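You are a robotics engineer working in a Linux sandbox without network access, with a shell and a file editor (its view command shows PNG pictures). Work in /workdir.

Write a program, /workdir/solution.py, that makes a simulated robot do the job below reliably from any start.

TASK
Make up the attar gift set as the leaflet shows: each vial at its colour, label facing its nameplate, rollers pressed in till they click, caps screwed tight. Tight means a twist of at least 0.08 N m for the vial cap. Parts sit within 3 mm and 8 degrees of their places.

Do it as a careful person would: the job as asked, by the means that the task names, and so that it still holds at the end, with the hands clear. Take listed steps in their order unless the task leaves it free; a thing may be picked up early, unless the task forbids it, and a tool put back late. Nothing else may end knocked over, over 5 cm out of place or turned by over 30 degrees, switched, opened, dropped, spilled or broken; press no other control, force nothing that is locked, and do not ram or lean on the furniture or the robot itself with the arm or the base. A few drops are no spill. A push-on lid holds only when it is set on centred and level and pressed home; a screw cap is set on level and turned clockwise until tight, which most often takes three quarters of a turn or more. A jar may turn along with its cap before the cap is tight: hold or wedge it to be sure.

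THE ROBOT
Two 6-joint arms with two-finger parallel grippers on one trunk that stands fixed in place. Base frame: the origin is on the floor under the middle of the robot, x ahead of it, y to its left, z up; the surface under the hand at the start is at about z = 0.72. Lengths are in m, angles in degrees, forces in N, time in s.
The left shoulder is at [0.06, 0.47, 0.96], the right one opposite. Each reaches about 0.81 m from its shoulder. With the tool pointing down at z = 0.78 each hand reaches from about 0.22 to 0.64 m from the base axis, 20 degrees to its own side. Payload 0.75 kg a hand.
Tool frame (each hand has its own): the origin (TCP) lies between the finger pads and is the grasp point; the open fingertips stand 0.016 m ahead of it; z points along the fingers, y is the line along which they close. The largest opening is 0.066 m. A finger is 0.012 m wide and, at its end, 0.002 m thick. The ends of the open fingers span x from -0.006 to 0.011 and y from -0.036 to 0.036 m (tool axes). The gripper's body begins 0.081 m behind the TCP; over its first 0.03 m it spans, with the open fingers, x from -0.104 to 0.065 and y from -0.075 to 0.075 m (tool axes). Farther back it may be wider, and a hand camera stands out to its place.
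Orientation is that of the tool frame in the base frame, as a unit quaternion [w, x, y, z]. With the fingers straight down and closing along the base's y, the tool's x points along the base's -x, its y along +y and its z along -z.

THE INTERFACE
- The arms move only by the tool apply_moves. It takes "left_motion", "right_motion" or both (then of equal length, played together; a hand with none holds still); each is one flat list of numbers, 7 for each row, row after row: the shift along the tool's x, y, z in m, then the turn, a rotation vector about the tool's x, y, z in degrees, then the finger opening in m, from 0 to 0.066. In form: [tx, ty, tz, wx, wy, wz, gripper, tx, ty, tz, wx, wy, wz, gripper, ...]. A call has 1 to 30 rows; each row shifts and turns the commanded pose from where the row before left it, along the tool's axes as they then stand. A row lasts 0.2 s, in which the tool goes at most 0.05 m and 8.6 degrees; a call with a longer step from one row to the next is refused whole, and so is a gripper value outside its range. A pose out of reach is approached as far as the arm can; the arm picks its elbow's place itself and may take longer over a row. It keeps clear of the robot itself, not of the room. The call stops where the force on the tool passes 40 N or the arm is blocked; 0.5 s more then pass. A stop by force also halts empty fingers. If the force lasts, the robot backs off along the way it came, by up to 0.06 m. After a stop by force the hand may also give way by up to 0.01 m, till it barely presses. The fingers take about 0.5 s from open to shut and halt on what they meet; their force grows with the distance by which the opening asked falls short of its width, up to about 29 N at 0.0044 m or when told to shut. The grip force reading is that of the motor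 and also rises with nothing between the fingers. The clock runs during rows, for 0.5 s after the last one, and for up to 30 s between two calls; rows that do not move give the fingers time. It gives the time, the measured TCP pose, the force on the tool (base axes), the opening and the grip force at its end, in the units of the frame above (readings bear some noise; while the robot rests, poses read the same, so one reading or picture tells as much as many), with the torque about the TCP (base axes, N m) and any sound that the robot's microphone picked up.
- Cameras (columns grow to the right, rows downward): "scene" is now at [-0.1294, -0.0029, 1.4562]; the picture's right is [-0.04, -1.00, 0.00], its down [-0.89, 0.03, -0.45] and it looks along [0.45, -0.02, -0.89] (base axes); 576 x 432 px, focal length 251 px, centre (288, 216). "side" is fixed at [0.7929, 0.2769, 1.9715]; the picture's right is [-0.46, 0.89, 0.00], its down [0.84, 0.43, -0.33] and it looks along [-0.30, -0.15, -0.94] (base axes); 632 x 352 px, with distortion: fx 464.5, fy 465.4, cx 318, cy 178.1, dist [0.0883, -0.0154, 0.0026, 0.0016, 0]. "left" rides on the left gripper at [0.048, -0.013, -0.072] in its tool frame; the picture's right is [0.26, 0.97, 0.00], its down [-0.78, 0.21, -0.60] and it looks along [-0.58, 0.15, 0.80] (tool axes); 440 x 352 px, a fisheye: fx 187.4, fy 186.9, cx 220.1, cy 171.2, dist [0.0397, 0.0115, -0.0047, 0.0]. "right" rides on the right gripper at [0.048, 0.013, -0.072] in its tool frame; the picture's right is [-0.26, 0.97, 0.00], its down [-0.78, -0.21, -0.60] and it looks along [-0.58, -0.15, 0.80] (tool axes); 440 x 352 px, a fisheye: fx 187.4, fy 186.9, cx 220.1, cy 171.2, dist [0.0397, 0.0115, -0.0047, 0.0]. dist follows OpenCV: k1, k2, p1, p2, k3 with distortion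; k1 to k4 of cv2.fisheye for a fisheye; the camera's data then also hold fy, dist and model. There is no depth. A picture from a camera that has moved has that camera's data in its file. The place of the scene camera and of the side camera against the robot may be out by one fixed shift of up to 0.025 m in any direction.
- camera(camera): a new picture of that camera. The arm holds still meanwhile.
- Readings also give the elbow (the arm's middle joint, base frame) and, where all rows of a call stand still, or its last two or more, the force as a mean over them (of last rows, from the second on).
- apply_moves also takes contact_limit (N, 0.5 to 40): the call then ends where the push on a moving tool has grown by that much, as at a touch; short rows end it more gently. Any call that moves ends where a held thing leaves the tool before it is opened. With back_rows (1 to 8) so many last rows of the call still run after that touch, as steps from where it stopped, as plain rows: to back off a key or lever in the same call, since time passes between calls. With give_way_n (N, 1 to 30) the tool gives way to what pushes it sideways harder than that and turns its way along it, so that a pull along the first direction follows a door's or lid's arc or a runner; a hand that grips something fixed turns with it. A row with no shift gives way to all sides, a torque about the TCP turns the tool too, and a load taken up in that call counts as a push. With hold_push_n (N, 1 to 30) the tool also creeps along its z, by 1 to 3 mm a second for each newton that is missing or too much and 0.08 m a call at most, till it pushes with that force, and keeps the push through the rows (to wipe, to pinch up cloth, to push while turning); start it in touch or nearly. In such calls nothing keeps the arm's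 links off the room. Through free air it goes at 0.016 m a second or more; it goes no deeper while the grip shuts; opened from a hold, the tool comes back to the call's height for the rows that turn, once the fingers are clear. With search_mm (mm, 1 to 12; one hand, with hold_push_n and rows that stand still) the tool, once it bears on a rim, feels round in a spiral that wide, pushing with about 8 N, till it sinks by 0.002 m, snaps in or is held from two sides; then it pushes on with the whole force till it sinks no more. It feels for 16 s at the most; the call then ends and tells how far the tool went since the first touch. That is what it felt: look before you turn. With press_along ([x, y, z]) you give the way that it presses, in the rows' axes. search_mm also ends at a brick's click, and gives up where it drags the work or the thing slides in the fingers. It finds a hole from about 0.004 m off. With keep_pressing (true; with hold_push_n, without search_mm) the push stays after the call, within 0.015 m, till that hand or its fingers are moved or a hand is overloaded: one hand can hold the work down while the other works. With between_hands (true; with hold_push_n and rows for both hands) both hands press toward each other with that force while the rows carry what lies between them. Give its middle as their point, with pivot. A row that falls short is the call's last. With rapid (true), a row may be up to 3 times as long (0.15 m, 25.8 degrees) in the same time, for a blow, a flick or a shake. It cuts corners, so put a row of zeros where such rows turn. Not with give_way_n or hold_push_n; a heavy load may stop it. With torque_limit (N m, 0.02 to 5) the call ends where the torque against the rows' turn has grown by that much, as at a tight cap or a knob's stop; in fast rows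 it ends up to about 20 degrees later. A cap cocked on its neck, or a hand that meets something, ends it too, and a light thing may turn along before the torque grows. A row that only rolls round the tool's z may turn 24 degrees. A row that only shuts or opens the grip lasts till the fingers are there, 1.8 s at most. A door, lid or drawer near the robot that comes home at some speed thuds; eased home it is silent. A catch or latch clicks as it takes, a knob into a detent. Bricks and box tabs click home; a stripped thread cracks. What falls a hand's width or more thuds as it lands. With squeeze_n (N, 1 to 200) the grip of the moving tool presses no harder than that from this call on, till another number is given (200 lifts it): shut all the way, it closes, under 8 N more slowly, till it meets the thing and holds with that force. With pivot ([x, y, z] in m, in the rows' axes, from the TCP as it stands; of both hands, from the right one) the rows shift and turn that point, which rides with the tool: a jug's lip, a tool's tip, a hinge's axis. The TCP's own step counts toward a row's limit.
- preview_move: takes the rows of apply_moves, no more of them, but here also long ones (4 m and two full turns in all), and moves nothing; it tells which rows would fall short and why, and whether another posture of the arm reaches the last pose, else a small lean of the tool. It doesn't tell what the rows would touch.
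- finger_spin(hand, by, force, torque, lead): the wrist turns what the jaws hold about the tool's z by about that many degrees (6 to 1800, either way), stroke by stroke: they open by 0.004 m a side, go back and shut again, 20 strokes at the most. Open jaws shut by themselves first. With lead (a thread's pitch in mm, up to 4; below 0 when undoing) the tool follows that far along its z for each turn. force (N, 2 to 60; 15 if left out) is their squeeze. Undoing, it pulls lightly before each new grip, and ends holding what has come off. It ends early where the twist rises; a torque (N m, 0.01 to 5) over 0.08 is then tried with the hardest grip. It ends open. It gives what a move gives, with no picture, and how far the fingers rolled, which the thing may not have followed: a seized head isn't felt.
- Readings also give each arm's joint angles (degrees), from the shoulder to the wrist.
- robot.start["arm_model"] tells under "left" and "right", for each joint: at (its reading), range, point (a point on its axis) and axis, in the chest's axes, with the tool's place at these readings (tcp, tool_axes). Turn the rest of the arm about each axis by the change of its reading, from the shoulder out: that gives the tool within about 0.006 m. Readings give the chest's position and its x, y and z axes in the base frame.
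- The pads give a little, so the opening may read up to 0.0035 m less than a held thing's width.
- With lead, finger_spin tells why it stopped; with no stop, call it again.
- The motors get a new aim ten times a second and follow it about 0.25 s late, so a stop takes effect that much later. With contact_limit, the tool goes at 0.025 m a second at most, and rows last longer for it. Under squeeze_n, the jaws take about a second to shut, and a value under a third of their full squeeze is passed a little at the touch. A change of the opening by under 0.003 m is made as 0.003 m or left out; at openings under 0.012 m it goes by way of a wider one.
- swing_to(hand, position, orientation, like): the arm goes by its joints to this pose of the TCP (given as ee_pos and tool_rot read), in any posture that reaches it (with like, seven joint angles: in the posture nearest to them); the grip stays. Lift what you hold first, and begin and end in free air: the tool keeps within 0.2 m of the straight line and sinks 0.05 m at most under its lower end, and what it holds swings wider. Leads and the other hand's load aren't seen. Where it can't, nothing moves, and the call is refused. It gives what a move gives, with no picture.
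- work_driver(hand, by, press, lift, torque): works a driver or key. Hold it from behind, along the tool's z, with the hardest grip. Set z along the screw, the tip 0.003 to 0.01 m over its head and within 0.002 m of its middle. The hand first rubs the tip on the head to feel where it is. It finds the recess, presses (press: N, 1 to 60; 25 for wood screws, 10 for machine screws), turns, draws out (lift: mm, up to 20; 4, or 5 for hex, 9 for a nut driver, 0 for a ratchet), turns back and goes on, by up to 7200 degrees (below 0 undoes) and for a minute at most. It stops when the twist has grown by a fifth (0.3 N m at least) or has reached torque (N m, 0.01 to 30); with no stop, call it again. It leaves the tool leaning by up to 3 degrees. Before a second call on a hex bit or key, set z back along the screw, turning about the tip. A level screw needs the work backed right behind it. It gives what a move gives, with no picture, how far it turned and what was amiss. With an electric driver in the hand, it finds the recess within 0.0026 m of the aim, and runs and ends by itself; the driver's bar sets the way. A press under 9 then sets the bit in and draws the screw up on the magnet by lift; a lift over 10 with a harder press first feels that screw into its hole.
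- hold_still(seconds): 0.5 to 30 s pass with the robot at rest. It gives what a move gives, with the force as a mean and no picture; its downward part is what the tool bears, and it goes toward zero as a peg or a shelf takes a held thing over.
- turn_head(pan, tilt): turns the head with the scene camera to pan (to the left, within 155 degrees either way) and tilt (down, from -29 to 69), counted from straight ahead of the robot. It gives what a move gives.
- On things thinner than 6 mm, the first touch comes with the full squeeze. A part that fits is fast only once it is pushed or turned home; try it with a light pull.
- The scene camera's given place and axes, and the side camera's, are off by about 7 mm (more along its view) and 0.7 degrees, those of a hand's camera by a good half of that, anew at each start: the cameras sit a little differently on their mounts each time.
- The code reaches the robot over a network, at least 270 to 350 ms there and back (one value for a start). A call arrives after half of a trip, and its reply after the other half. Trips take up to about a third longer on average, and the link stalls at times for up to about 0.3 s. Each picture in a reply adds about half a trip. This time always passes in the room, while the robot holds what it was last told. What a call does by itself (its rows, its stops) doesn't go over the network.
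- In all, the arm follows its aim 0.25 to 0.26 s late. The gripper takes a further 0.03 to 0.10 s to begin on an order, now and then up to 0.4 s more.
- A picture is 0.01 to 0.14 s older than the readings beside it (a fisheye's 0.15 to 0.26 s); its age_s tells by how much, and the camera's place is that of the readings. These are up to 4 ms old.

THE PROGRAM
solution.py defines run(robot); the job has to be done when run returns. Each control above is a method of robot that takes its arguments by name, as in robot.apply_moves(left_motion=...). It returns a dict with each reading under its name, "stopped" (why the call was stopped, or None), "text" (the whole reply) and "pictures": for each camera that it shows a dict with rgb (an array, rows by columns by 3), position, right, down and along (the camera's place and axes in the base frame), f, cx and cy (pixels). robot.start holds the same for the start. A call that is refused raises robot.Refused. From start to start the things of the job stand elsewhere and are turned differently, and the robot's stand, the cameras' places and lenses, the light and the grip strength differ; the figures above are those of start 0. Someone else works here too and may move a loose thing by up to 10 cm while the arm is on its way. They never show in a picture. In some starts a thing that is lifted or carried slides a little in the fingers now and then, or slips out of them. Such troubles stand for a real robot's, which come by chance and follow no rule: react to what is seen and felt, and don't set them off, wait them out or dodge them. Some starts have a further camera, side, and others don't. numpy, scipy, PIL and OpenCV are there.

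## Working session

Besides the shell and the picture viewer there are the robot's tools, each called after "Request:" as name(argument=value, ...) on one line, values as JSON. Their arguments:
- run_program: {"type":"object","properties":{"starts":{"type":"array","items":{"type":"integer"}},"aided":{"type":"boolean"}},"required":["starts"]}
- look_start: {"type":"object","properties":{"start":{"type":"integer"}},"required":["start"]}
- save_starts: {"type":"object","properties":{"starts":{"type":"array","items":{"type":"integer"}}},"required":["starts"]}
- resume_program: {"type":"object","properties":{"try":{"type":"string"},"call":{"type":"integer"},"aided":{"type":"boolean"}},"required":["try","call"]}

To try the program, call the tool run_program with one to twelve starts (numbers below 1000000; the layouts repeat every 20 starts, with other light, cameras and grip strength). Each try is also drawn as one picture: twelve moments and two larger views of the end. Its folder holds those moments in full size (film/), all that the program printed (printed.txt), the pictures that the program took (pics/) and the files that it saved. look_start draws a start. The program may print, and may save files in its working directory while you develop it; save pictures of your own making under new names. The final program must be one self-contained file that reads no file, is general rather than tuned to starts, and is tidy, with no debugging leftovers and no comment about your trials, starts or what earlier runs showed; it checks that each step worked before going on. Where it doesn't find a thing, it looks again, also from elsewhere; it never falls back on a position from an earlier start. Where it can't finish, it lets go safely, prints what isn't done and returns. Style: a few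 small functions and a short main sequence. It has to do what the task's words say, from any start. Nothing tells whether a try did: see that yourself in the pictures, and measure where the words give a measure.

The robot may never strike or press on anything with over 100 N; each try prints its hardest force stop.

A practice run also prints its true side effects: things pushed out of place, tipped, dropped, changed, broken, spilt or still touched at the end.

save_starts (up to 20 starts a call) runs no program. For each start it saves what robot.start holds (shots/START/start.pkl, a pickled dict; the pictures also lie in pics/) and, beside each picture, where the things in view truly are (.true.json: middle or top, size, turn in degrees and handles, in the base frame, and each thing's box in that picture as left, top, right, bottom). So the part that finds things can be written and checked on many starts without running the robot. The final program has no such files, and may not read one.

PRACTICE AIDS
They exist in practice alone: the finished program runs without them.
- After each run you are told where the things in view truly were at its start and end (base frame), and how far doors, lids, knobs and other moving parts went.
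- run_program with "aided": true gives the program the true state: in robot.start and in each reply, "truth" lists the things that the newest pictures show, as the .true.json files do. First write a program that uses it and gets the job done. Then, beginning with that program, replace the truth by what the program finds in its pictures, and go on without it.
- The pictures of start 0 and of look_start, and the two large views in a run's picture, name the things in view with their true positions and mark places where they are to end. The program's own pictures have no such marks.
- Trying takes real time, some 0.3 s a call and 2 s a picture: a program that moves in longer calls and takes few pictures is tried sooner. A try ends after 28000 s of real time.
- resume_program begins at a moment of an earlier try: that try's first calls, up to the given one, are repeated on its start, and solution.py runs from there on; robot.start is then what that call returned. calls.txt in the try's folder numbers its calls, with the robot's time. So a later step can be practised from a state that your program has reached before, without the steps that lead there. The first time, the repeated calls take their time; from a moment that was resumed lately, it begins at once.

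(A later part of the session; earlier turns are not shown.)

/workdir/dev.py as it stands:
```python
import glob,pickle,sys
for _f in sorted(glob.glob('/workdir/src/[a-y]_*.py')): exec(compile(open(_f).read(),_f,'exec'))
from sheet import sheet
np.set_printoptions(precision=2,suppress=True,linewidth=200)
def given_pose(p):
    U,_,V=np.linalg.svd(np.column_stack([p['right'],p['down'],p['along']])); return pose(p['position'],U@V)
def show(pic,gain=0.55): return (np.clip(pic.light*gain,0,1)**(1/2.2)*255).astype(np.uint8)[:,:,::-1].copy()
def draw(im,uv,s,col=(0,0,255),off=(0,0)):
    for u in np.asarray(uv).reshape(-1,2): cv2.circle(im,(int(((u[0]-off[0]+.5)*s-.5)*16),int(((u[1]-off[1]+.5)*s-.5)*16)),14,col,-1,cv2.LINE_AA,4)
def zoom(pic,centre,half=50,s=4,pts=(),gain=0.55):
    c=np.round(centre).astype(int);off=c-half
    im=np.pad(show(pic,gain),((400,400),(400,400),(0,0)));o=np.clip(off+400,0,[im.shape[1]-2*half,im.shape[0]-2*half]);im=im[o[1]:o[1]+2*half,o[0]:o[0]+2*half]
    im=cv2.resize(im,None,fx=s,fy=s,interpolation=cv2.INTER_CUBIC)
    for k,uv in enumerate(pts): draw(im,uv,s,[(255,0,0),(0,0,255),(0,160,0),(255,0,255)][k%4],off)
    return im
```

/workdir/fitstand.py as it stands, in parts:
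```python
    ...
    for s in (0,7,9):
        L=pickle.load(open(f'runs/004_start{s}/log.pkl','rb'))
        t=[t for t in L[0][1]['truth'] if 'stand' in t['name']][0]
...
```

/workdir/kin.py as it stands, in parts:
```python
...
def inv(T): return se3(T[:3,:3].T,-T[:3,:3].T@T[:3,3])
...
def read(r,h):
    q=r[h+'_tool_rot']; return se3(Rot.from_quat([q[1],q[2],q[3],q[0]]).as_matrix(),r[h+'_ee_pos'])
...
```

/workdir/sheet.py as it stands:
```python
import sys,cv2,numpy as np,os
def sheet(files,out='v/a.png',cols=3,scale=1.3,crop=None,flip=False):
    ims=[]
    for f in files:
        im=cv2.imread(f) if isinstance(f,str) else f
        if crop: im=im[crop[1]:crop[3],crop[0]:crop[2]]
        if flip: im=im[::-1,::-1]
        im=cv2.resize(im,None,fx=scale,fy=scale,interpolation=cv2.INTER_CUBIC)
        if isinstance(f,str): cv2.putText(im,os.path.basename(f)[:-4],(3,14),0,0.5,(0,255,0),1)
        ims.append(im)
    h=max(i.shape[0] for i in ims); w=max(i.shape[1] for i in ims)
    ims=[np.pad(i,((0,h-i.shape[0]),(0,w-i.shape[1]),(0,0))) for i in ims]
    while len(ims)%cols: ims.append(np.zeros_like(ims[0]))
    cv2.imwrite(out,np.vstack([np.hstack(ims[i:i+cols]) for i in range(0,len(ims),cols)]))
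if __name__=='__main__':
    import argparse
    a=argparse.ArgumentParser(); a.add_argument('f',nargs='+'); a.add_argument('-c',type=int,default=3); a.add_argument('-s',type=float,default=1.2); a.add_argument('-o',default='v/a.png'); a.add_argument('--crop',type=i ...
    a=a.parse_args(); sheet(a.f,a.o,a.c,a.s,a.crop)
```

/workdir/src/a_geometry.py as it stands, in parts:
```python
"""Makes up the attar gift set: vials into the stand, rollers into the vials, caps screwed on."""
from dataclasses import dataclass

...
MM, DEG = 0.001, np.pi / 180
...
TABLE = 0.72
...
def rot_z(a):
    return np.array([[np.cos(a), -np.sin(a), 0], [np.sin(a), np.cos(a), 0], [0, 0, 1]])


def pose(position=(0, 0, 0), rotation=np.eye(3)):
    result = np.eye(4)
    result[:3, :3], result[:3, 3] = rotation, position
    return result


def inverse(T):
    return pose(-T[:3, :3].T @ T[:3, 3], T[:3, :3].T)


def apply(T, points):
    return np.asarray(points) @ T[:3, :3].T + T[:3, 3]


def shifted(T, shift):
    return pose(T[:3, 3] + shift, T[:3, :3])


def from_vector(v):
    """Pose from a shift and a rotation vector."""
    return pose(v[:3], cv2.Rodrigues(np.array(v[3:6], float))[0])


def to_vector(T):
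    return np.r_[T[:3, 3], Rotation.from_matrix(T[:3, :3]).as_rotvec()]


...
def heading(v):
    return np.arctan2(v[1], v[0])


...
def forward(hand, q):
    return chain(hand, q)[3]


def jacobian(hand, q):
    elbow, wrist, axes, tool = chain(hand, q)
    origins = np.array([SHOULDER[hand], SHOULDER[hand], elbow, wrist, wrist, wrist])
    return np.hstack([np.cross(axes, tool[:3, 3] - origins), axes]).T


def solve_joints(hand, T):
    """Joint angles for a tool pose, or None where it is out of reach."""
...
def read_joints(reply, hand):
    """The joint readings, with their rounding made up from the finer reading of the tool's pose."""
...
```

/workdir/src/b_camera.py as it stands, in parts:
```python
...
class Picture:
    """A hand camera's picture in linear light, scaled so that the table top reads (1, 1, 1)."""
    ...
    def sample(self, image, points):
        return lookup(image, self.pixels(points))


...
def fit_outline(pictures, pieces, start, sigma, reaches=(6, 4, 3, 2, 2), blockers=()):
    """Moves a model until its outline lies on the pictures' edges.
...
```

View /workdir/start0/pics/000_scene.png

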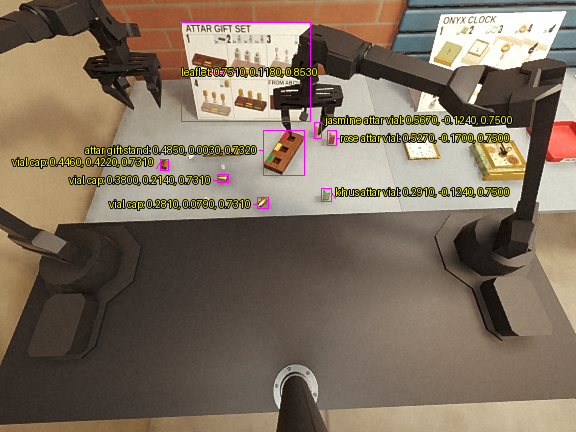

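View /workdir/runs/004_start0/film.png

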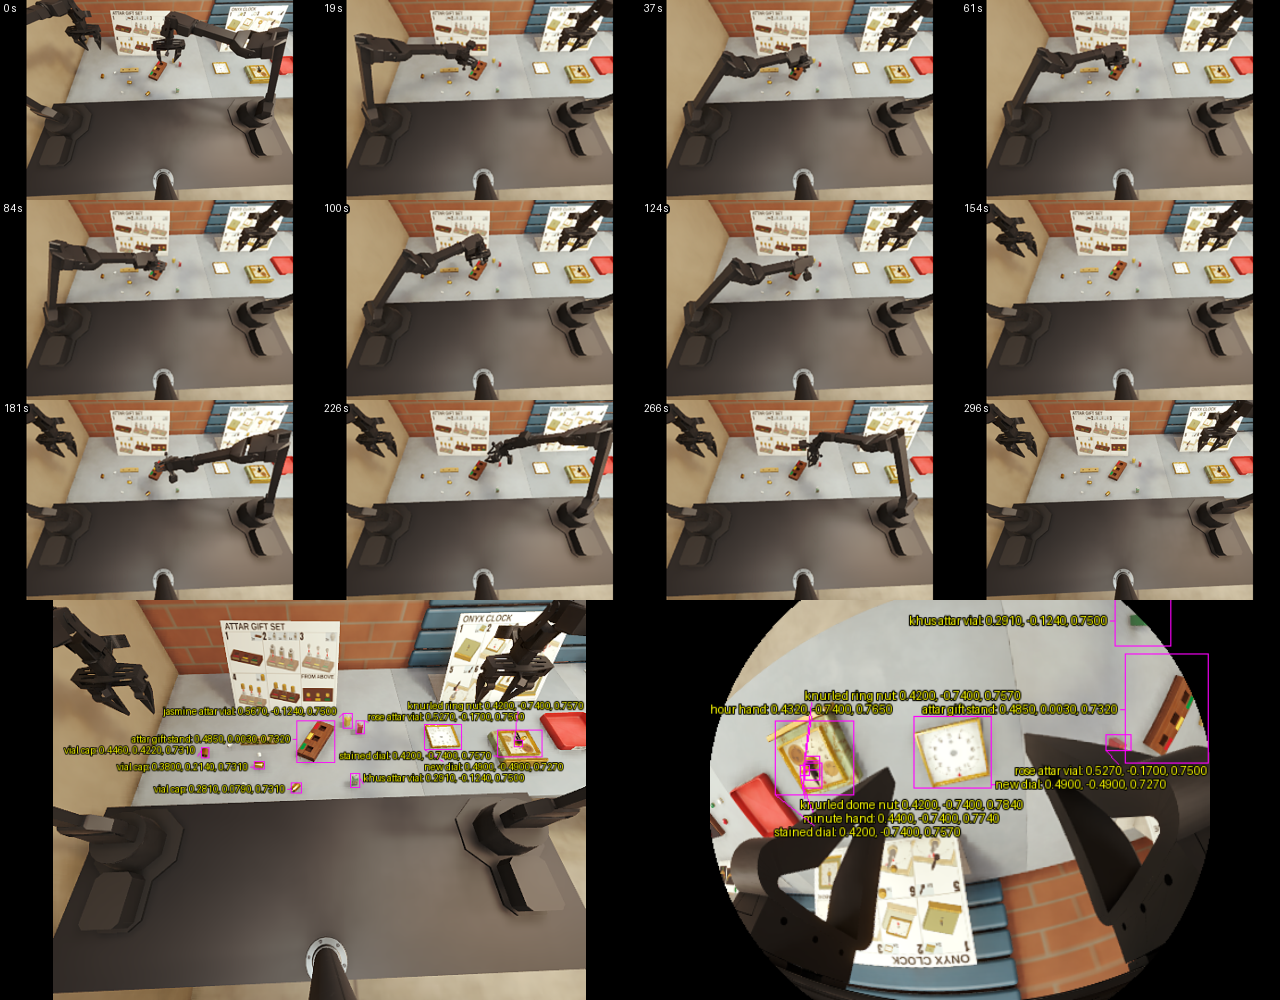

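```bash
cd /workdir && cat shots/0/pics/000_right.true.json | head -150; cat show_truth.py; cat runs/004_start0/printed.txt | tail -30
```

```text
{"time_s": 0.0, "things": [{"name": "attar gift stand", "centre": [0.485, 0.003, 0.732], "size": [0.176, 0.072, 0.024], "yaw": 151.0, "tilt": 0, "foot_top_z": [0.72, 0.744], "box": [229, 100, 301, 193]}, {"name": "rose attar vial", "centre": [0.527, -0.17, 0.75], "size": [0.024, 0.024, 0.06], "yaw": 91.0, "tilt": 0, "foot_top_z": [0.72, 0.78], "box": [173, 176, 191, 201]}, {"name": "jasmine attar vial", "centre": [0.567, -0.124, 0.75], "size": [0.024, 0.024, 0.06], "yaw": 30.0, "tilt": 0, "foot_top_z": [0.72, 0.78], "box": [199, 185, 215, 212]}, {"name": "khus attar vial", "centre": [0.291, -0.124, 0.75], "size": [0.024, 0.024, 0.06], "yaw": -87.0, "tilt": 0, "foot_top_z": [0.72, 0.78], "box": [148, 53, 177, 76]}, {"name": "roller plug", "centre": [0.428, 0.218, 0.727], "size": [0.014, 0.014, 0.021], "yaw": -162.0, "tilt": 90, "foot_top_z": [0.72, 0.734], "box": [356, 102, 365, 114]}, {"name": "vial cap", "centre": [0.281, 0.079, 0.731], "size": [0.023, 0.023, 0.03], "yaw": 138.0, "tilt": 90, "foot_top_z": [0.72, 0.743], "box": [278, 18, 307, 46]}, {"name": "roller plug", "centre": [0.479, 0.336, 0.727], "size": [0.014, 0.014, 0.021], "yaw": -47.0, "tilt": 90, "foot_top_z": [0.72, 0.734], "box": [390, 120, 400, 131]}, {"name": "vial cap", "centre": [0.38, 0.214, 0.731], "size": [0.023, 0.023, 0.03], "yaw": 80.0, "tilt": 90, "foot_top_z": [0.72, 0.743], "box": [351, 76, 373, 95]}, {"name": "roller plug", "centre": [0.3, 0.26, 0.727], "size": [0.014, 0.014, 0.021], "yaw": -111.0, "tilt": 90, "foot_top_z": [0.72, 0.734], "box": [372, 37, 386, 51]}, {"name": "vial cap", "centre": [0.446, 0.422, 0.731], "size": [0.023, 0.023, 0.03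], "yaw": -178.0, "tilt": 90, "foot_top_z": [0.72, 0.743], "box": [414, 101, 429, 120]}, {"name": "leaflet", "centre": [0.751, 0.118, 0.853], "size": [0.42, 0.193, 0.265], "yaw": -94.0, "tilt": 0, "foot_top_z": [0.72, 0.985], "box": [229, 190, 389, 335]}]}import json,glob,pickle
for s in range(20):
    th={}
    for f in sorted(glob.glob(f'shots/{s}/pics/*.true.json')):
        for t in json.load(open(f))['things']:
            th[(t['name'],tuple(t['centre']))]=t
    st=pickle.load(open(f'shots/{s}/start.pkl','rb'))
    print('---',s,list(st['pictures']),st['left_ee_pos'],st['right_ee_pos'],st.get('head pan, tilt'), st['chest position'],st['arm_model']['left']['point'][0],st['arm_model']['right']['point'][0])
    for k in sorted(th):
        t=th[k]; print('  ',t['name'],t['centre'],t['size'],t['yaw'],t['tilt'],t['foot_top_z'], {a:b for a,b in t.items() if a not in('name','centre','size','yaw','tilt','foot_top_z','box')} or '')
right view9 az39 tilt27 True [ 39.3   47.73  52.52  22.2   62.91 124.61] t 228.3 dq [  2.44  16.64 -41.21 -38.07  36.1   26.16] lag [ 0.24 -0.05  0.35 -0.19 -0.18 -0.21] [-8.6, -7.8, 0.2] 0.066 
right j0 t 230.0 dq [2. 0. 0. 0. 0. 0.] lag [ 0.08 -0.17  0.58 -0.18 -0.32 -0.  ] [3.1, 2.4, 1.7] 0.066 
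right j0 t 231.2 dq [-2.  0.  0.  0.  0.  0.] lag [ 0.11 -0.12  0.53 -0.3  -0.35  0.05] [-6.6, -5.3, -0.3] 0.066 
right j0 t 232.4 dq [-2.  0.  0.  0.  0.  0.] lag [ 0.08 -0.15  0.59 -0.4  -0.34 -0.03] [-1.8, -2.3, 0.3] 0.066 
right j0 t 233.6 dq [2. 0. 0. 0. 0. 0.] lag [-0.03 -0.25  0.7  -0.03 -0.74 -0.26] [-7.6, -6.4, -0.4] 0.066 
right j1 t 234.9 dq [0. 2. 0. 0. 0. 0.] lag [-0.04  0.14  0.75 -0.21 -0.5  -0.21] [-2.3, -2.7, 1.7] 0.066 
right j1 t 236.1 dq [ 0. -2.  0.  0.  0.  0.] lag [-0.04 -1.87  0.52 -0.2  -0.52 -0.09] [0.2, 0.7, -4.5] 0.066 
right j1 t 237.4 dq [ 0. -2.  0.  0.  0.  0.] lag [-0.05 -1.81  0.57 -0.32 -0.29  0.01] [4.2, 3.5, -2.8] 0.066 
right j1 t 238.6 dq [0. 2. 0. 0. 0. 0.] lag [-0.    0.    0.7  -0.27 -0.32 -0.2 ] [-5.9, -5.7, 0.4] 0.066 
right j2 t 240.0 dq [0. 0. 2. 0. 0. 0.] lag [-0.   -0.08  1.19 -0.1  -0.51 -0.17] [3.3, 1.3, 1.5] 0.066 
right j2 t 241.2 dq [ 0.  0. -2.  0.  0.  0.] lag [-0.04 -0.12  0.59 -0.34 -0.61  0.03] [-8.9, -7.1, -0.3] 0.066 
right j2 t 242.4 dq [ 0.  0. -2.  0.  0.  0.] lag [-0.02 -0.13  0.21 -0.38 -0.47  0.04] [-7.2, -6.8, -1.0] 0.066 
right j2 t 243.7 dq [0. 0. 2. 0. 0. 0.] lag [-0.02 -0.11  1.3  -0.12 -0.54 -0.31] [1.0, 0.4, 1.9] 0.066 
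right j3 t 244.9 dq [0. 0. 0. 4. 0. 0.] lag [ 0.   -0.15  0.95  0.05 -0.57 -0.17] [-3.4, -3.4, -0.5] 0.066 
right j3 t 246.2 dq [ 0.  0.  0. -4.  0.  0.] lag [-0.01 -0.15  0.79 -0.47 -0.67 -0.03] [-6.6, -4.9, 0.1] 0.066 
right j3 t 247.5 dq [ 0.  0.  0. -4.  0.  0.] lag [-0.02 -0.3   1.13 -0.25 -0.73 -0.27] [-2.7, -2.1, 1.1] 0.066 
right j3 t 248.8 dq [0. 0. 0. 4. 0. 0.] lag [-0.04 -0.24  0.95  0.27 -0.51 -0.2 ] [-1.1, -0.3, 2.0] 0.066 
right j4 t 250.2 dq [0. 0. 0. 0. 4. 0.] lag [-0.02 -0.25  0.9  -0.32 -0.39  0.01] [-1.5, -0.7, 0.8] 0.066 
right j4 t 251.4 dq [ 0.  0.  0.  0. -4.  0.] lag [-0.04 -0.32  0.97 -0.3  -0.79 -0.06] [4.0, 2.9, 0.9] 0.066 
right j4 t 252.7 dq [ 0.  0.  0.  0. -4.  0.] lag [-0.04 -0.28  0.9  -0.21 -0.97 -0.25] [-1.7, -2.5, 0.4] 0.066 
right j4 t 254.1 dq [0. 0. 0. 0. 4. 0.] lag [-0.02 -0.3   0.97 -0.24 -0.54 -0.1 ] [-5.4, -5.0, -0.8] 0.066 
right j5 t 255.6 dq [0. 0. 0. 0. 0. 4.] lag [ 0.02 -0.26  0.72 -0.17 -0.5   0.05] [-7.1, -6.1, -0.8] 0.066 
right j5 t 257.0 dq [ 0.  0.  0.  0.  0. -4.] lag [-0.   -0.19  0.67 -0.05 -0.56 -0.27] [-1.7, -0.4, 0.9] 0.066 
right j5 t 258.2 dq [ 0.  0.  0.  0.  0. -4.] lag [-0.   -0.16  0.62 -0.09 -0.49 -0.16] [-1.1, -1.1, 1.0] 0.066 
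right j5 t 259.5 dq [0. 0. 0. 0. 0. 4.] lag [-0.02 -0.3   0.91 -0.   -0.6   0.07] [-8.8, -6.9, -0.7] 0.066 
right view10 az42 tilt20 False [ 38.37  44.35  67.31  18.11  57.27 -59.95] t 265.8 dq [  -0.92   -3.39   14.79   -4.08   -5.64 -184.55] lag [-0.25 -1.66  0.89 -0.37 -0.48 -0.4 ] [8.1, 8.4, -2.5] 0.066 
right view11 az-57 tilt23 True [  54.86   61.13   29.98  -20.54   79.14 -114.16] t 270.2 dq [ 16.49  16.79 -37.33 -38.66  21.87 -54.21] lag [ 0.14 -1.05  2.47 -0.4  -1.38  0.36] [-7.0, -11.2, -2.3] 0.066 
right view12 az51 tilt30 True [ 36.6   53.36  50.32  29.79  64.35 107.44] t 280.0 dq [-18.26  -7.77  20.34  50.33 -14.78 221.6 ] lag [-0.13 -2.12  1.31 -0.29 -0.58  0.05] [11.9, 8.1, -2.7] 0.066 
right view13 az-45 tilt35 True [  60.51   49.85   59.61  -36.34   55.83 -105.12] t 289.9 dq [  23.91   -3.52    9.28  -66.13   -8.52 -212.57] lag [ 0.15 -1.65  0.92 -0.44 -0.36  0.3 ] [2.4, 4.7, -3.1] 0.066 
right park t 296.2 dq [-60.51 -56.07  49.14  36.34  21.65 105.12] lag [ 0.25 -0.86 -0.05 -0.82  0.45  0.78] [5.4, 0.0, 0.2] 0.066 
```

```bash
cd /workdir && cat > layouts.py <<'EOF'
import json,glob,numpy as np,cv2
from sheet import sheet
def things(s):
    th={}
    for f in sorted(glob.glob(f'/workdir/shots/{s}/pics/*.true.json')):
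        for t in json.load(open(f))['things']: th[(t['name'],tuple(t['centre']))]=t
    return list(th.values())
if __name__=='__main__':
    ims=[]
    for s in range(20):
        k=400;im=np.full((int(.62*k),int(.9*k),3),235,np.uint8)
        P=lambda p:(int((0.48-p[1])*k),int((0.78-p[0])*k))
        for y in(.47,-.47):
            cv2.circle(im,P((.06,y)),int(.59*k),(150,150,150),1);cv2.circle(im,P((.06,y)),int(.73*k),(200,200,200),1)
        cv2.line(im,P((.185,.5)),P((.185,-.5)),(0,0,0),2)
        n={}
        for t in things(s):
            c=np.array(t['centre'][:2]);a=np.radians(t['yaw']);R=np.array([[np.cos(a),-np.sin(a)],[np.sin(a),np.cos(a)]])
            col={'attar gift stand':(30,60,130),'rose attar vial':(0,0,255),'jasmine attar vial':(0,200,220),'khus attar vial':(0,160,0),'roller plug':(255,0,0),'vial cap':(200,0,200),'leaflet':(255,255,255)}.get(t['name'],(120,120,120))
            sx,sy=t['size'][:2]
            if t['tilt']>45: sx=t['size'][2]
            pts=np.array([P(c+R@[i*sx/2,j*sy/2]) for i,j in((-1,-1),(1,-1),(1,1),(-1,1))]);cv2.fillPoly(im,[pts],col)
            if 'attar' in t['name']: cv2.line(im,P(c),P(c+R@[0,-sy*.5-.02]),(0,0,0),1)
            n[t['name']]=n.get(t['name'],0)+1
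        cv2.putText(im,f"{s} p{n.get('roller plug')} c{n.get('vial cap')}",(3,14),0,.5,(0,0,0),1);cv2.rectangle(im,(0,0),(im.shape[1]-1,im.shape[0]-1),(0,0,0));ims.append(im)
    sheet(ims,'v/a.png',4,1)
EOF
python layouts.py
```

```text
(no output)
```

View /workdir/v/a.png

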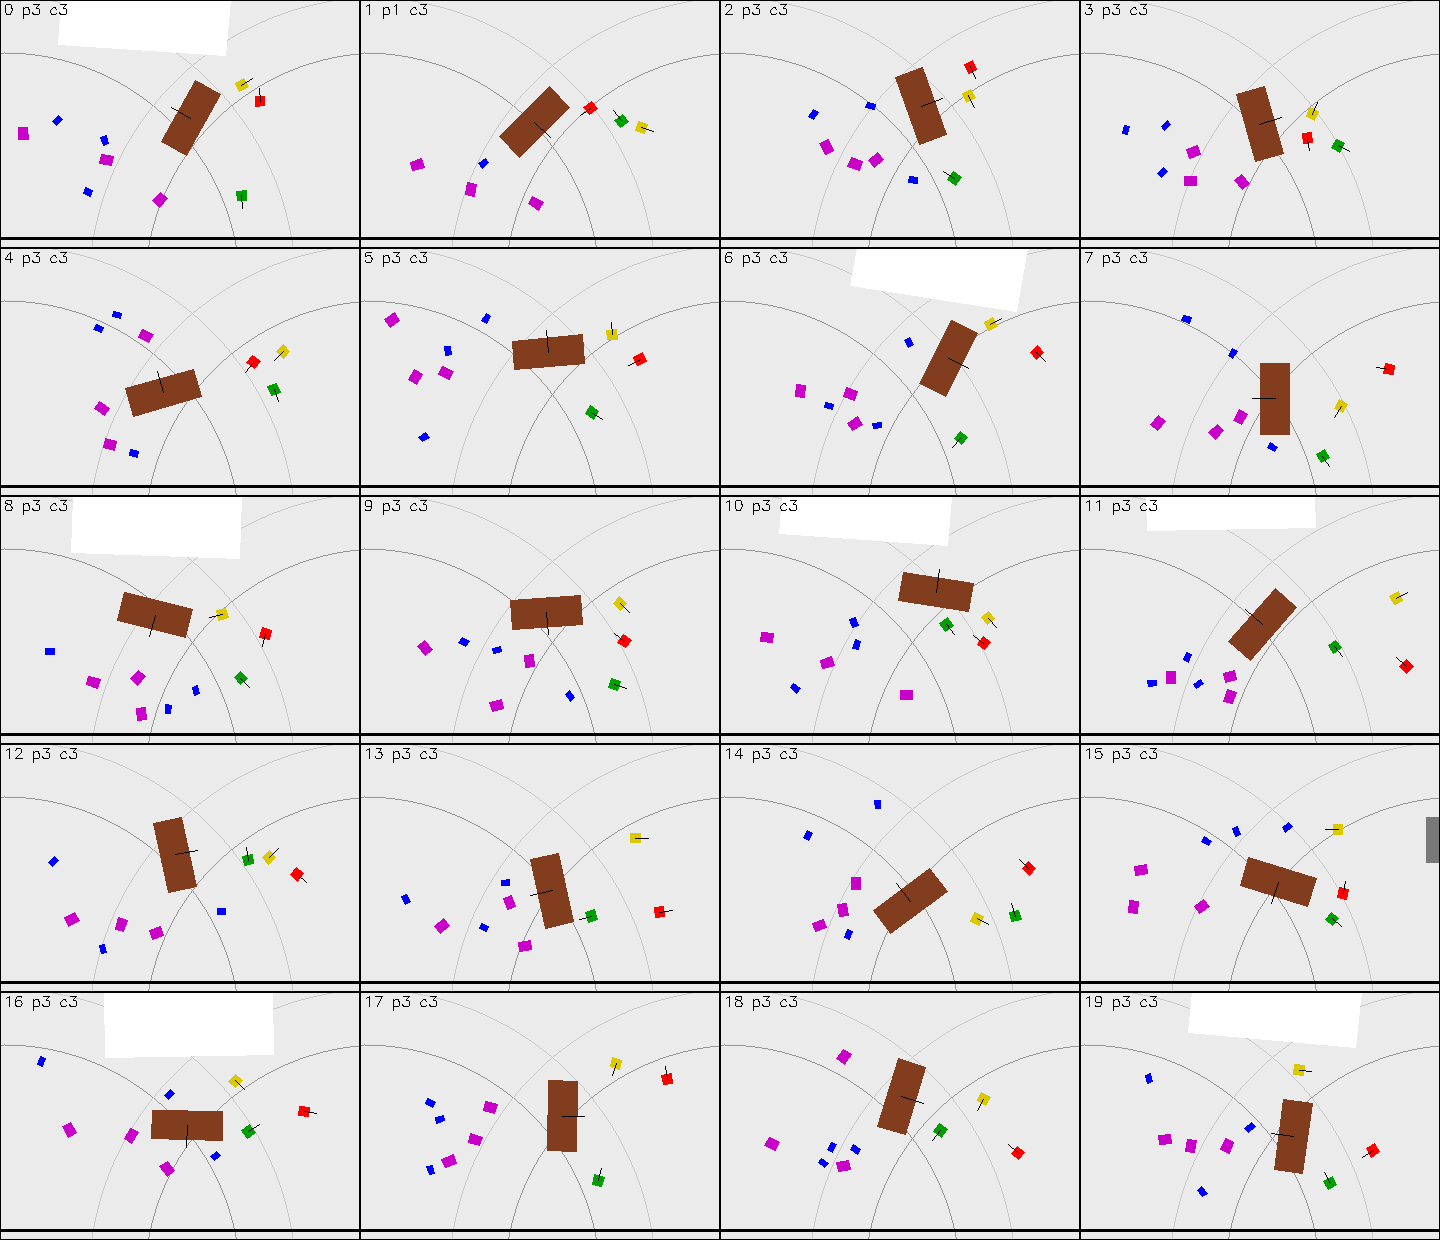

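```bash
cd /workdir && cat > t1.py <<'EOF'
exec(open('dev.py').read())
for run in ('005_start7','004_start0','004_start7','004_start9'):
  L=pickle.load(open(f'runs/{run}/log.pkl','rb'))
  for h in ('left','right'):
    M=[l for l in L if l[0]=='move' and l[1]==h]
    if not M: continue
    lag=[];tau=[];tags=[]
    for l in M:
        r=l[4];q=read_joints(r,h);lag.append(l[3]-q);tau.append(jacobian(h,q).T@np.r_[r[h+'_contact_force'],r[h+'_wrist_torque']]);tags.append(l[2])
    lag=np.array(lag);tau=np.array(tau)
    out=[]
    for j in range(6):
        idx=[i for i in range(1,len(M)) if tags[i]==f'j{j}' and tags[i-1]==tags[i]]
        dl=np.array([lag[i,j]-lag[i-1,j] for i in idx]);dt=np.array([tau[i,j]-tau[i-1,j] for i in idx])
        out.append((round(float(dl@dt/(dl@dl)),1),round(float(np.corrcoef(dl,dt)[0,1]),2)))
    print(run,h,out,'tau sd',tau.std(0),'max',abs(tau).max(0))
print(L[5][4]['text'])
print(L[0][1]['text'][:3000])
EOF
python t1.py
```

```text
005_start7 left [(57.7, 0.32), (-79.2, -0.49), (-117.7, -0.4), (1.8, 0.44), (-30.4, -0.52), (-1.9, -0.4)] tau sd [0.31 0.82 0.66 0.05 0.25 0.04] max [0.89 2.32 1.84 0.18 0.63 0.12]
004_start0 left [(175.9, 0.41), (-31.1, -0.44), (63.5, 0.3), (-18.0, -0.74), (-94.8, -0.87), (-2.4, -0.54)] tau sd [0.52 1.06 1.84 0.14 1.5  0.02] max [1.43 2.49 3.49 0.38 2.95 0.07]
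004_start0 right [(71.7, 0.15), (-75.1, -0.92), (-165.5, -0.86), (-9.7, -0.61), (-3.7, -0.04), (-3.9, -0.59)] tau sd [0.51 1.06 1.37 0.14 1.01 0.04] max [1.57 2.57 2.99 0.41 2.55 0.09]
004_start7 left [(-46.2, -0.26), (-54.8, -0.97), (-201.2, -0.88), (1.1, 0.07), (-47.5, -0.75), (-3.0, -0.63)] tau sd [0.43 0.75 1.49 0.16 1.04 0.03] max [1.09 1.71 3.03 0.35 2.4  0.07]
004_start7 right [(-49.8, -0.47), (-52.0, -0.84), (-213.4, -0.93), (-4.0, -0.2), (-62.7, -0.77), (-2.1, -0.19)] tau sd [0.41 0.86 1.66 0.12 1.14 0.05] max [1.41 2.32 3.27 0.34 2.75 0.1 ]
004_start9 left [(-313.1, -0.59), (-48.0, -0.74), (-86.8, -0.43), (-36.4, -0.88), (-53.6, -0.48), (1.1, 0.31)] tau sd [0.54 0.95 1.74 0.14 1.42 0.03] max [1.33 2.11 3.14 0.3  2.81 0.07]
004_start9 right [(-59.5, -0.47), (-35.0, -0.56), (-102.3, -0.67), (2.6, 0.25), (-77.8, -0.53), (-6.0, -0.72)] tau sd [0.52 0.78 1.42 0.09 1.12 0.04] max [1.74 2.12 3.02 0.21 2.52 0.08]
t: 20.2
left_ee_pos: [0.4299, 0.0635, 0.8349]
left_tool_rot: [0.179, 0.262, 0.947, -0.046]
left_contact_force: [6.5, -5.8, -2.5]
left_mean force: [6.08, -6.99, -2.5]
left_wrist_torque: [0.15, 0.06, -0.02]
left_opening: 0.066
left_finger_force: 0.1
left_joint angles: [50.3, 35.1, 0.0, 84.8, -11.1, 40.6, 26.6]
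left_elbow: [0.2011, 0.3001, 1.171]
right_ee_pos: [0.3812, -0.471, 0.9974]
right_tool_rot: [-0.006, -0.001, 1.0, 0.006]
right_contact_force: [4.5, 1.0, 1.8]
right_mean force: [5.47, -0.09, 1.04]
right_wrist_torque: [-0.07, 0.18, 0.0]
right_opening: 0.066
right_finger_force: 0.1
right_joint angles: [-0.6, -5.3, 0.0, 108.3, 0.7, 77.9, -1.0]
right_elbow: [0.0911, -0.4701, 1.264]
left joints allow a turn about the tool's z of: [200.0, -140.0]
chest position: [0.0, -0.0003, 0.9599]
chest axes: [[1.0, 0.0, 0.0], [0.0, 1.0, 0.0], [0.0, 0.0, 1.0]]
head pan, tilt: [10.2, 65.4]
t: 0.0
left_ee_pos: [0.3279, 0.1306, 0.9922]
left_tool_rot: [-0.005, 0.001, 1.0, 0.006]
left_contact_force: [-0.2, -0.9, -0.8]
left_wrist_torque: [-0.01, -0.03, 0.04]
left_opening: 0.066
left_finger_force: 0.1
left_joint angles: [51.7, 15.7, 0.0, 82.1, 0.0, 83.1, 51.5]
left_elbow: [0.1461, 0.361, 1.2329]
right_ee_pos: [0.2768, -0.0808, 1.0539]
right_tool_rot: [-0.004, -0.004, 1.0, -0.006]
right_contact_force: [-0.2, 0.3, 0.0]
right_wrist_torque: [-0.01, -0.01, -0.02]
right_opening: 0.066
right_finger_force: 0.1
right_joint angles: [60.8, 18.0, 0.0, 66.9, 0.1, 96.0, 60.5]
right_elbow: [0.1329, -0.339, 1.2271]
chest position: [0.0, -0.0003, 0.9599]
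chest axes: [[1.0, 0.0004, 0.0], [-0.0004, 1.0, 0.0], [0.0, 0.0, 1.0]]
head pan, tilt: [10.2, 65.4]
```

```bash
cd /workdir && cat > src/c_arm.py <<'EOF'
# ---------------------------------------------------------------- one arm
DEAD_BAND = np.array([0.25, 1.6, 0.6, 0.35, 0.5, 0.5]) * DEG
LEAST_TURN = np.array([0.08, 0.2, 0.2, 0.12, 0.1, 0.3]) * DEG
OPEN = 0.066


class Trouble(Exception):
    """A step did not work."""


class Arm:
    """An arm with soft, sticking joints whose readings are off by constant angles."""

    def __init__(self, robot, hand):
        self.robot, self.hand, self.reply = robot, hand, robot.start
        self.offset, self.mount, self.mount_error = np.zeros(6), None, np.zeros(6)
        self.command, self.way = self.readings, np.ones(6)
        self.opening = OPEN

    @property
    def readings(self):
        return read_joints(self.reply, self.hand)

    @property
    def joints(self):
        return self.readings + self.offset

    @property
    def tool(self):
        return forward(self.hand, self.joints)

    @property
    def gap(self):
        return self.reply[self.hand + "_opening"]

    def look(self):
        shot = self.robot.camera(camera=self.hand)["pictures"][self.hand]
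        if self.mount is None:
            axes = Rotation.from_matrix(np.column_stack([shot["right"], shot["down"], shot["along"]]))
            self.mount = inverse(forward(self.hand, self.readings)) @ pose(shot["position"], axes.as_matrix())
        return Picture(shot, self.tool @ self.mount @ from_vector(self.mount_error))

    def rows(self, start, end, stride):
        count = 1
        while True:
            poses = [forward(self.hand, q) for q in np.linspace(start, end, count + 1)]
            steps = np.array([to_vector(inverse(a) @ b) for a, b in zip(poses, poses[1:])])
            size = max(np.linalg.norm(steps[:, :3], axis=1).max() / stride,
                       np.linalg.norm(steps[:, 3:], axis=1).max() / (8 * DEG), abs(end - start).max() / count / 0.2)
            if size <= 1:
                return [[*step[:3], *(step[3:] / DEG), self.opening] for step in steps]
            count = int(np.ceil(count * size))

    def send(self, rows, **options):
        for first in range(0, len(rows), 30):
            motion = [float(value) for row in rows[first:first + 30] for value in row]
            self.reply = self.robot.apply_moves(**{self.hand + "_motion": motion}, **options)
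            if self.reply["stopped"]:
                return False
        return True

    def play(self, commands, stride=0.035, **options):
        """Plays joint commands as rows."""
        commands = [self.command] + list(commands)
        self.command = commands[-1]
        return self.send([row for a, b in zip(commands, commands[1:]) for row in self.rows(a, b, stride)], **options)

    def follow(self, path, stride=0.035):
        """Leads the true joints along a path, taking up each joint's dead band where it turns back."""
        last, lead, commands = self.joints, self.command - self.joints, []
        for q in path:
            back = (q - last) * self.way < -0.5 * LEAST_TURN
            self.way = np.where(back, -self.way, self.way)
            lead = lead + back * self.way * DEAD_BAND
            if back.any() and abs(q - last).max() > 1.5 * DEG:
                commands.append(last + lead)
            commands.append(q + lead)
            last = q
        return self.play(commands, stride)

    def line(self, target, stride=0.012):
        """Moves the tool straight to a pose."""
        start = self.tool
        shift, turn = target[:3, 3] - start[:3, 3], to_vector(inverse(start) @ target) * [0, 0, 0, 1, 1, 1]
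        count = int(max(np.linalg.norm(shift) / 0.02, np.linalg.norm(turn) / (6 * DEG))) + 1
        path = [self.solve(shifted(start @ from_vector(turn * k / count), shift * k / count))
                for k in range(1, count + 1)]
        return self.follow(path, stride)

    def solve(self, target):
        q = solve_joints(self.hand, target)
        if q is None:
            raise Trouble("a pose is out of reach")
        return q

    def miss(self, target, point=(0, 0, 0)):
        """How far a point of the tool, and its orientation, are from where the target pose has them."""
        tool = self.tool
        return np.r_[apply(target, point) - apply(tool, point), to_vector(target @ inverse(tool))[3:]]

    def settle(self, target, point=(0, 0, 0), level=0.4 * MM, height=0.8 * MM, angle=0.8 * DEG, tries=8):
        """Nudges the joints until a point of the tool is in place; the wrist stands in for stuck joints."""
        weight = 1 / np.array([level, level, height, angle, angle, angle])
        for _ in range(tries):
            miss = self.miss(target, point) * weight
            if max(np.hypot(*miss[:2]), abs(miss[2]), np.linalg.norm(miss[3:])) < 1:
                return True
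            J = jacobian(self.hand, self.joints)
            J[:3] += np.cross(J[3:].T, self.tool[:3, :3] @ point).T
            J, best = J * weight[:, None], (np.inf, None)
            for free in itertools.product((0, 1), repeat=6):
                step = np.linalg.lstsq(J * free, miss, rcond=None)[0]
                effort = np.array([0.1, 0.5, 0.4, 0.1, 0.1, 0.05]) * free * (1 + (step * self.way < 0))
                cost = np.sum((J @ step - miss) ** 2) + effort.sum()
                if any(free) and cost < best[0] and (abs(step) >= 0.5 * LEAST_TURN * free).all():
                    best = cost, step
            if best[1] is None or not self.follow([self.joints + best[1]]):
                break
        return False

    def grip(self, opening, squeeze=200):
        self.opening = opening
        self.send([[0] * 6 + [opening]], squeeze_n=squeeze)
EOF
sed -i 's/^from dataclasses import dataclass/import itertools\nfrom dataclasses import dataclass/' src/a_geometry.py
cat > src/d_stand.py <<'EOF'
# ---------------------------------------------------------------- the stand, and calibration on it
STAND_TOP = TABLE + 0.024
POCKET_X = {"rose": -56, "jasmine": 0, "khus": 56}
WOOD = np.array([0.6, 0.24, 0.11])
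PLATE = {"rose": np.array([1.3, 0.03, 0.03]), "jasmine": np.array([1.7, 1.3, 0.1]), "khus": np.array([0.2, 0.7, 0.25])}
ANY = np.zeros(3)
STAND = ([(box((-88, 88), (-35.8, 35.8), (0,)), ANY, False)]
         + [(box((x - 12.7, x + 12.7), (-12.7, 12.7), (0,)), ANY, False) for x in POCKET_X.values()]
         + [(box((x - 16.15, x + 16.15), (-32, -17.8), (0.6,)), WOOD - PLATE[name], False)
            for name, x in POCKET_X.items()])


def top_view(picture, image, centre, half, height, cell):
    """An image laid out on a level, with x down the rows and y along the columns."""
    span = np.arange(-half, half, cell)
    x, y = np.meshgrid(centre[0] + span, centre[1] + span, indexing="ij")
    return picture.sample(image, np.dstack([x, y, np.full_like(x, height)]))


def stand_likeness(light):
    """How much pixels look like the stand at all, and like its red, yellow and green plate."""
    red, green, blue = np.moveaxis(light + 0.02, -1, 0)
    rose = (red > 0.6) & (green < 0.13 * red)
    jasmine = (green > 0.8) & (red > green) & (blue < 0.3 * green)
    khus = green > 1.2 * red
    wood = (red > 1.6 * green) & (red > 2.2 * blue) & (red < 1.4)
    return np.dstack([wood | rose | jasmine | khus, rose, jasmine, khus]).astype(np.float32)


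def match_stand(picture, centre, half, yaws):
    """The stand's rough pose, from a template laid over the picture's top view."""
    cell = 0.003
    likeness = stand_likeness(picture.light)
    likeness[..., 0] = (2 * likeness[..., 0] - 1) * picture.free
    view = top_view(picture, likeness, centre, half + 0.105, STAND_TOP, cell)
    grid, best = np.mgrid[-35:36, -35:36].transpose(1, 2, 0) * cell / MM, (-np.inf, None)
    for yaw in yaws:
        x, y = np.moveaxis(grid @ rot_z(yaw)[:2, :2], -1, 0)
        body = 1.5 * ((abs(x) < 88) & (abs(y) < 37)) - 0.5 * ((abs(x) < 104) & (abs(y) < 56))
        plates = [2.0 * ((abs(x - at) < 20) & (abs(y + 25) < 12)) for at in POCKET_X.values()]
        template = np.dstack([body] + plates).astype(np.float32)
        _, score, _, (column, row) = cv2.minMaxLoc(cv2.matchTemplate(view, template, cv2.TM_CCORR))
        if score > best[0]:
            position = np.r_[centre[:2] + np.array([row, column]) * cell - half, STAND_TOP]
            best = score, pose(position, rot_z(yaw))
    return best[1]


def search_stand(picture, centre, half, yaws):
    """The best outline fit of the stand near a place, where the camera's pose is only roughly known."""
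    rough = match_stand(picture, centre, half, yaws)
    fits = [fit_outline([picture], STAND, rough @ from_vector([0, 0, z, 0, 0, 0]), (10, 10, 15, 4, 4, 5),
                        (6, 5, 4, 3, 2, 2)) for z in (-0.012, 0, 0.012)]
    return max(fits, key=lambda fit: fit.count)


@dataclass
class View:
    arm: Arm
    readings: np.ndarray
    picture: Picture
    stand: np.ndarray = None
    weight: np.ndarray = None

    def take(self, fit):
        """Keeps a good fit as the stand's pose against the camera."""
        good = fit.score > 0.6 and fit.count > 80
        self.stand = inverse(self.picture.pose) @ fit.pose if good else None
        floor = np.diag(np.repeat([0.35 * MM, 0.12 * DEG], 3) ** 2)
        self.weight = np.linalg.cholesky(np.linalg.inv(9 * np.linalg.pinv(fit.information) + floor)).T
        return good

    def camera(self):
        arm = self.arm
        return forward(arm.hand, self.readings + arm.offset) @ arm.mount @ from_vector(arm.mount_error)

    def misfit(self, stand):
        return self.weight @ to_vector(inverse(self.camera() @ self.stand) @ stand)


def adjust(arms, views, stand):
    """Sets the joint offsets and camera mounts so that all views agree; returns the stand's pose."""
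    spread = np.r_[np.tile(np.r_[[2 * DEG] * 6, [4 * MM] * 3, [0.5 * DEG] * 3], len(arms)), 0.1, 0.1, 0.5]
    views = [view for view in views if view.stand is not None]

    def unpack(x):
        for arm, values in zip(arms, (x * spread)[:-3].reshape(-1, 12)):
            arm.offset, arm.mount_error = values[:6], values[6:]
        return stand @ from_vector(np.r_[(x * spread)[-3:-1], 0, 0, 0, (x * spread)[-1]])

    def misfits(x):
        moved = unpack(x)
        gaps = np.array([view.misfit(moved) for view in views])
        return np.r_[(gaps / (1 + (gaps ** 2).sum(1, keepdims=True) / 9) ** 0.25).ravel(), x]

    start = np.r_[np.concatenate([np.r_[arm.offset, arm.mount_error] for arm in arms]), 0, 0, 0] / spread
    result = unpack(least_squares(misfits, start, max_nfev=25).x)
    for view in views:
        view.picture.pose = view.camera()
    return result
EOF
cat > t2.py <<'EOF'
exec(open('dev.py').read())
import time
class R: pass
for s in (0,7,9):
    L=pickle.load(open(f'runs/004_start{s}/log.pkl','rb'))
    t=[t for t in L[0][1]['truth'] if 'stand' in t['name']][0]
    S=pose([*t['centre'][:2],0.744],rot_z(np.radians(t['yaw'])))
    rob=R();rob.start=L[0][1]
    arms={h:Arm(rob,h) for h in('left','right')}
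    views=[];stand=None;t0=time.time()
    for l in L:
        if l[0]=='cam' and l[2]=='':
            a=arms[l[1]];a.reply=l[4];rob.camera=lambda camera:l[5]
            p=a.look();v=View(a,a.readings,p)
            f=search_stand(p,np.array([.47,0]),0.14,np.arange(0,360,4)*DEG) if stand is None else search_stand(p,stand[:3,3],0.04,heading(stand[:,0])+np.arange(-8,9,2)*DEG)
            ok=v.take(f);views.append(v)
            if stand is None: stand=pose([*f.pose[:2,3],STAND_TOP],rot_z(heading(f.pose[:,0])))
            pre=to_vector(inverse(stand)@f.pose)*np.repeat([1e3,57.3],3)
            stand=adjust(list(arms.values()),views,stand)
            print(l[1],round(f.score,2),f.count,ok,pre)
    print('time',time.time()-t0)
    print(s,to_vector(inverse(S)@stand)*np.repeat([1e3,57.3],3),[np.r_[a.offset/DEG,a.mount_error*np.repeat([1e3,57.3],3)] for a in arms.values()])
    print(np.array([np.linalg.norm(v.misfit(stand)) for v in views if v.stand is not None]))
EOF
python t2.py
```

```text
left 0.96 402 True [ 0.    0.   -2.78 -0.77  0.76  0.01]
left 0.92 357 True [ 2.22 -2.13 -0.33 -0.96  1.08 -0.02]
left 0.94 349 True [ 0.27  0.12 -1.33  0.29  0.16 -0.  ]
left 0.95 357 True [-0.38  0.27  0.91 -0.59 -0.05  0.21]
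left 0.94 369 True [-0.2   0.16 -0.26 -0.49  0.01  0.1 ]
left 0.94 334 True [-0.75  0.5   0.39 -0.37  0.01  0.17]
left 0.96 405 True [ 0.13 -0.62 -0.3  -0.19 -0.29  0.01]
left 0.96 351 True [ 0.34 -0.47  0.14  0.22  0.   -0.04]
left 0.85 318 True [ 1.44  1.22  1.89 -0.05 -0.79  0.41]
left 0.99 363 True [-0.03  0.29  0.34 -0.53  0.19 -0.  ]
left 0.98 392 True [ 0.    0.08  0.42 -1.19 -0.23  0.05]
left 0.94 368 True [-0.17  0.21  0.21  0.64  0.07 -0.03]
left 0.96 421 True [-0.2  -0.32  0.07 -0.   -0.24  0.  ]
left 0.95 366 True [-0.11 -0.01  0.23  0.26 -0.07 -0.06]
right 0.95 297 True [-2.25 -7.36 -0.65 -0.41  0.28 -0.95]
right 0.99 361 True [-3.09 -1.08 -3.18  0.23  0.86 -0.88]
right 0.94 413 True [-1.77 -6.61  3.63  0.77  0.09 -0.32]
right 0.98 393 True [-0.66 -0.89  1.04 -1.08  0.2  -0.22]
right 0.96 475 True [-0.21 -0.29  0.22 -0.88 -0.16 -0.14]
right 0.91 400 True [-0.3   0.57  0.21 -1.14 -0.72  0.31]
right 0.97 434 True [ 0.12  0.19 -0.33 -1.03 -0.1  -0.09]
right 0.87 351 True [-0.28  0.51  0.42 -1.88 -0.45  0.09]
right 1.0 351 True [ 1.35  0.47 -1.36 -0.52  0.65  0.04]
right 0.92 341 True [-0.75 -0.29  0.16 -0.41  0.69  0.03]
right 0.99 345 True [ 0.44 -0.4  -0.53 -0.54  0.24  0.  ]
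right 0.91 405 True [ 0.17 -0.41 -0.02 -0.22 -0.17 -0.15]
right 0.99 382 True [-0.51  0.14  0.1  -0.61  0.61  0.04]
right 0.95 474 True [ 0.39 -0.29 -0.11 -0.97 -0.21 -0.  ]
time 10.252458095550537
0 [-0.    0.71  0.    0.    0.    0.36] [array([ 0.7 , -0.17, -0.03, -1.67,  0.77,  0.09, -1.43,  3.66, -0.93,  0.49, -0.17, -0.09]), array([-0.61, -0.26,  0.4 ,  1.54, -0.25, -2.86,  0.53,  2.74,  0.19,  0.17,  0.4 ,  0.06])]
[1.06 1.   1.26 0.88 0.87 0.77 0.8  0.83 2.21 1.19 1.35 0.76 0.58 0.33 1.23 1.4  0.65 1.47 1.22 2.34 1.34 2.08 1.63 1.25 1.5  0.97 1.52 1.64]
left 0.89 366 True [ 0.    0.    3.5   3.59  1.48 -0.05]
left 0.93 371 True [ 8.28 -0.65 -1.89  1.27  0.16  0.01]
left 0.95 325 True [-0.35 -0.02  0.05 -0.09  0.09  0.18]
left 0.98 420 True [ 0.5   0.38  0.35 -0.01 -0.22  0.01]
left 0.89 399 True [ 0.12 -0.01  0.39  0.55 -0.01 -0.05]
left 0.91 438 True [-0.72  0.85  0.18  0.9   0.28 -0.03]
left 0.88 346 True [-0.12  0.74  1.42 -0.14  0.43  0.31]
left 0.96 339 True [-0.02 -0.03 -0.57 -0.11 -0.41 -0.13]
left 0.94 406 True [ 0.38  0.15 -0.05  1.08  0.04 -0.04]
left 0.92 367 True [-0.34  0.36 -0.08  0.47  0.34  0.09]
left 0.86 348 True [ 0.65 -0.07  0.97 -0.56 -0.25 -0.03]
left 0.91 401 True [ 0.42  0.01  0.59  0.69 -0.5  -0.24]
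left 0.9 348 True [-0.06  0.15  0.13  0.59  0.25  0.21]
left 0.95 416 True [ 0.19  0.53 -0.09  0.21  0.08  0.05]
right 0.92 343 True [-10.22   4.    -4.56  -0.25  -1.61   1.37]
right 0.98 413 True [-7.41  1.56  3.7  -0.5   0.26 -0.83]
right 0.95 325 True [ 0.57 -1.59  0.49  0.36  0.68  0.34]
right 0.97 320 True [-0.07  1.32 -0.88 -0.27 -0.38  0.2 ]
right 0.99 402 True [ 0.3  -0.25 -0.35 -0.37  0.11 -0.01]
right 0.94 460 True [ 0.03 -0.1   0.1   0.43  0.09 -0.  ]
right 0.99 388 True [ 0.3   0.46  1.32 -0.97 -0.63  0.23]
right 0.92 344 True [-0.15  0.27 -0.81 -0.03  0.19  0.02]
right 0.97 390 True [ 0.06 -0.33  0.35 -0.04  0.61  0.  ]
right 0.93 398 True [-0.72  0.11 -0.96  0.45 -0.05  0.17]
right 0.96 451 True [ 0.09  0.12  0.37 -1.1  -0.34  0.09]
right 0.96 385 True [ 0.16  0.51 -0.21 -1.41 -0.29  0.14]
right 0.99 362 True [ 0.68 -0.49 -0.22 -0.38  0.34  0.01]
right 0.97 351 True [ 0.44  0.19  0.67 -0.3   0.51  0.08]
time 9.793370485305786
7 [ 3.27 -4.81  0.    0.    0.    1.49] [array([ 0.75,  0.13, -0.17,  0.21,  3.12,  0.43,  1.09,  3.94,  1.37, -0.09,  0.05,  0.05]), array([ 1.3 , -0.06,  0.13, -1.34, -1.34,  1.91, -0.98,  1.69, -3.36, -0.28, -0.08,  0.11])]
[1.57 2.   1.08 0.75 0.62 1.39 1.51 0.69 0.9  1.21 1.52 1.84 0.77 0.96 1.04 1.38 1.09 0.83 0.86 0.58 2.3  1.34 1.23 1.96 1.33 1.48 1.05 1.24]
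left 0.94 354 True [ 0.    0.   -4.12 -0.1   0.72  0.  ]
left 0.84 293 True [-6.46 11.66  1.72  0.4  -0.8   0.38]
left 0.89 323 True [ 1.52 -0.16 -0.14  0.66 -0.03  0.14]
left 0.84 316 True [-1.13  0.53 -0.81  0.22 -0.57 -0.17]
left 0.84 328 True [-0.21  0.11 -0.02  0.31 -0.22  0.04]
left 0.96 406 True [-0.06  0.19  0.89  0.88 -0.41  0.28]
left 0.91 375 True [-0.49  0.1  -0.66 -0.05  0.04  0.25]
left 0.95 357 True [-0.18 -0.17  1.22  2.16 -0.01  0.01]
left 0.83 300 True [-0.22 -0.4   0.02  0.27  0.01 -0.06]
left 0.9 356 True [-0.49 -0.12 -0.1   0.48 -0.02  0.12]
left 0.94 330 True [-0.26 -0.02  0.07  1.25  0.09  0.01]
left 0.94 418 True [-0.01 -0.14 -0.23  0.35  0.25 -0.03]
left 0.94 407 True [ 0.22  0.18  0.55  0.1   0.62 -0.08]
left 0.91 357 True [-0.42  0.47  1.9   0.66  0.84  0.03]
right 0.96 380 True [-2.14 -4.97  4.95 -0.6   1.84 -2.07]
right 0.86 233 True [-0.58 -1.1   0.42 -0.32 -0.34 -0.18]
right 0.78 325 True [ 3.22  0.67  3.97 -2.49 -0.52 -0.36]
right 0.94 389 True [ 0.49 -0.29 -1.75 -0.06  0.52 -0.09]
right 0.89 321 True [ 0.27 -1.61 -1.81  0.36  0.06  0.4 ]
right 0.95 384 True [-0.35 -0.07  0.29  0.65  0.05  0.03]
right 0.97 423 True [-0.04  0.02 -0.07  0.69 -0.39 -0.16]
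right 0.95 376 True [ 0.1  -0.03 -0.02  0.65 -0.15 -0.1 ]
right 0.93 333 True [-0.43  0.07  1.07  0.72 -0.35 -0.1 ]
right 0.98 367 True [ 0.01 -0.12  0.81 -0.27 -0.84  0.1 ]
right 0.98 393 True [-0.31 -0.14 -0.75 -0.02  0.41 -0.12]
right 0.98 404 True [-0.78 -0.02  0.63  0.18 -0.3  -0.19]
right 0.96 452 True [-0.22  0.68 -0.28 -0.48  0.05  0.02]
right 0.96 399 True [-0.19 -0.03 -0.11  0.64  0.18  0.02]
time 10.539990901947021
9 [ 2.94 -1.96  0.    0.    0.   -0.65] [array([-0.72,  0.45, -0.87,  0.58,  0.67, -1.26, -4.39, -1.09, -5.79,  0.22,  0.05,  0.01]), array([ 0.14,  0.22, -0.17, -1.27,  1.1 , -0.63, -0.11, -2.43,  0.1 , -0.48,  0.16,  0.07])]
[1.18 1.13 1.75 0.9  0.75 0.87 0.92 1.44 0.92 1.16 1.46 0.82 1.15 2.08 1.07 0.52 7.78 1.67 0.84 0.69 1.35 0.83 1.42 1.34 1.23 1.24 1.29 0.86]
```

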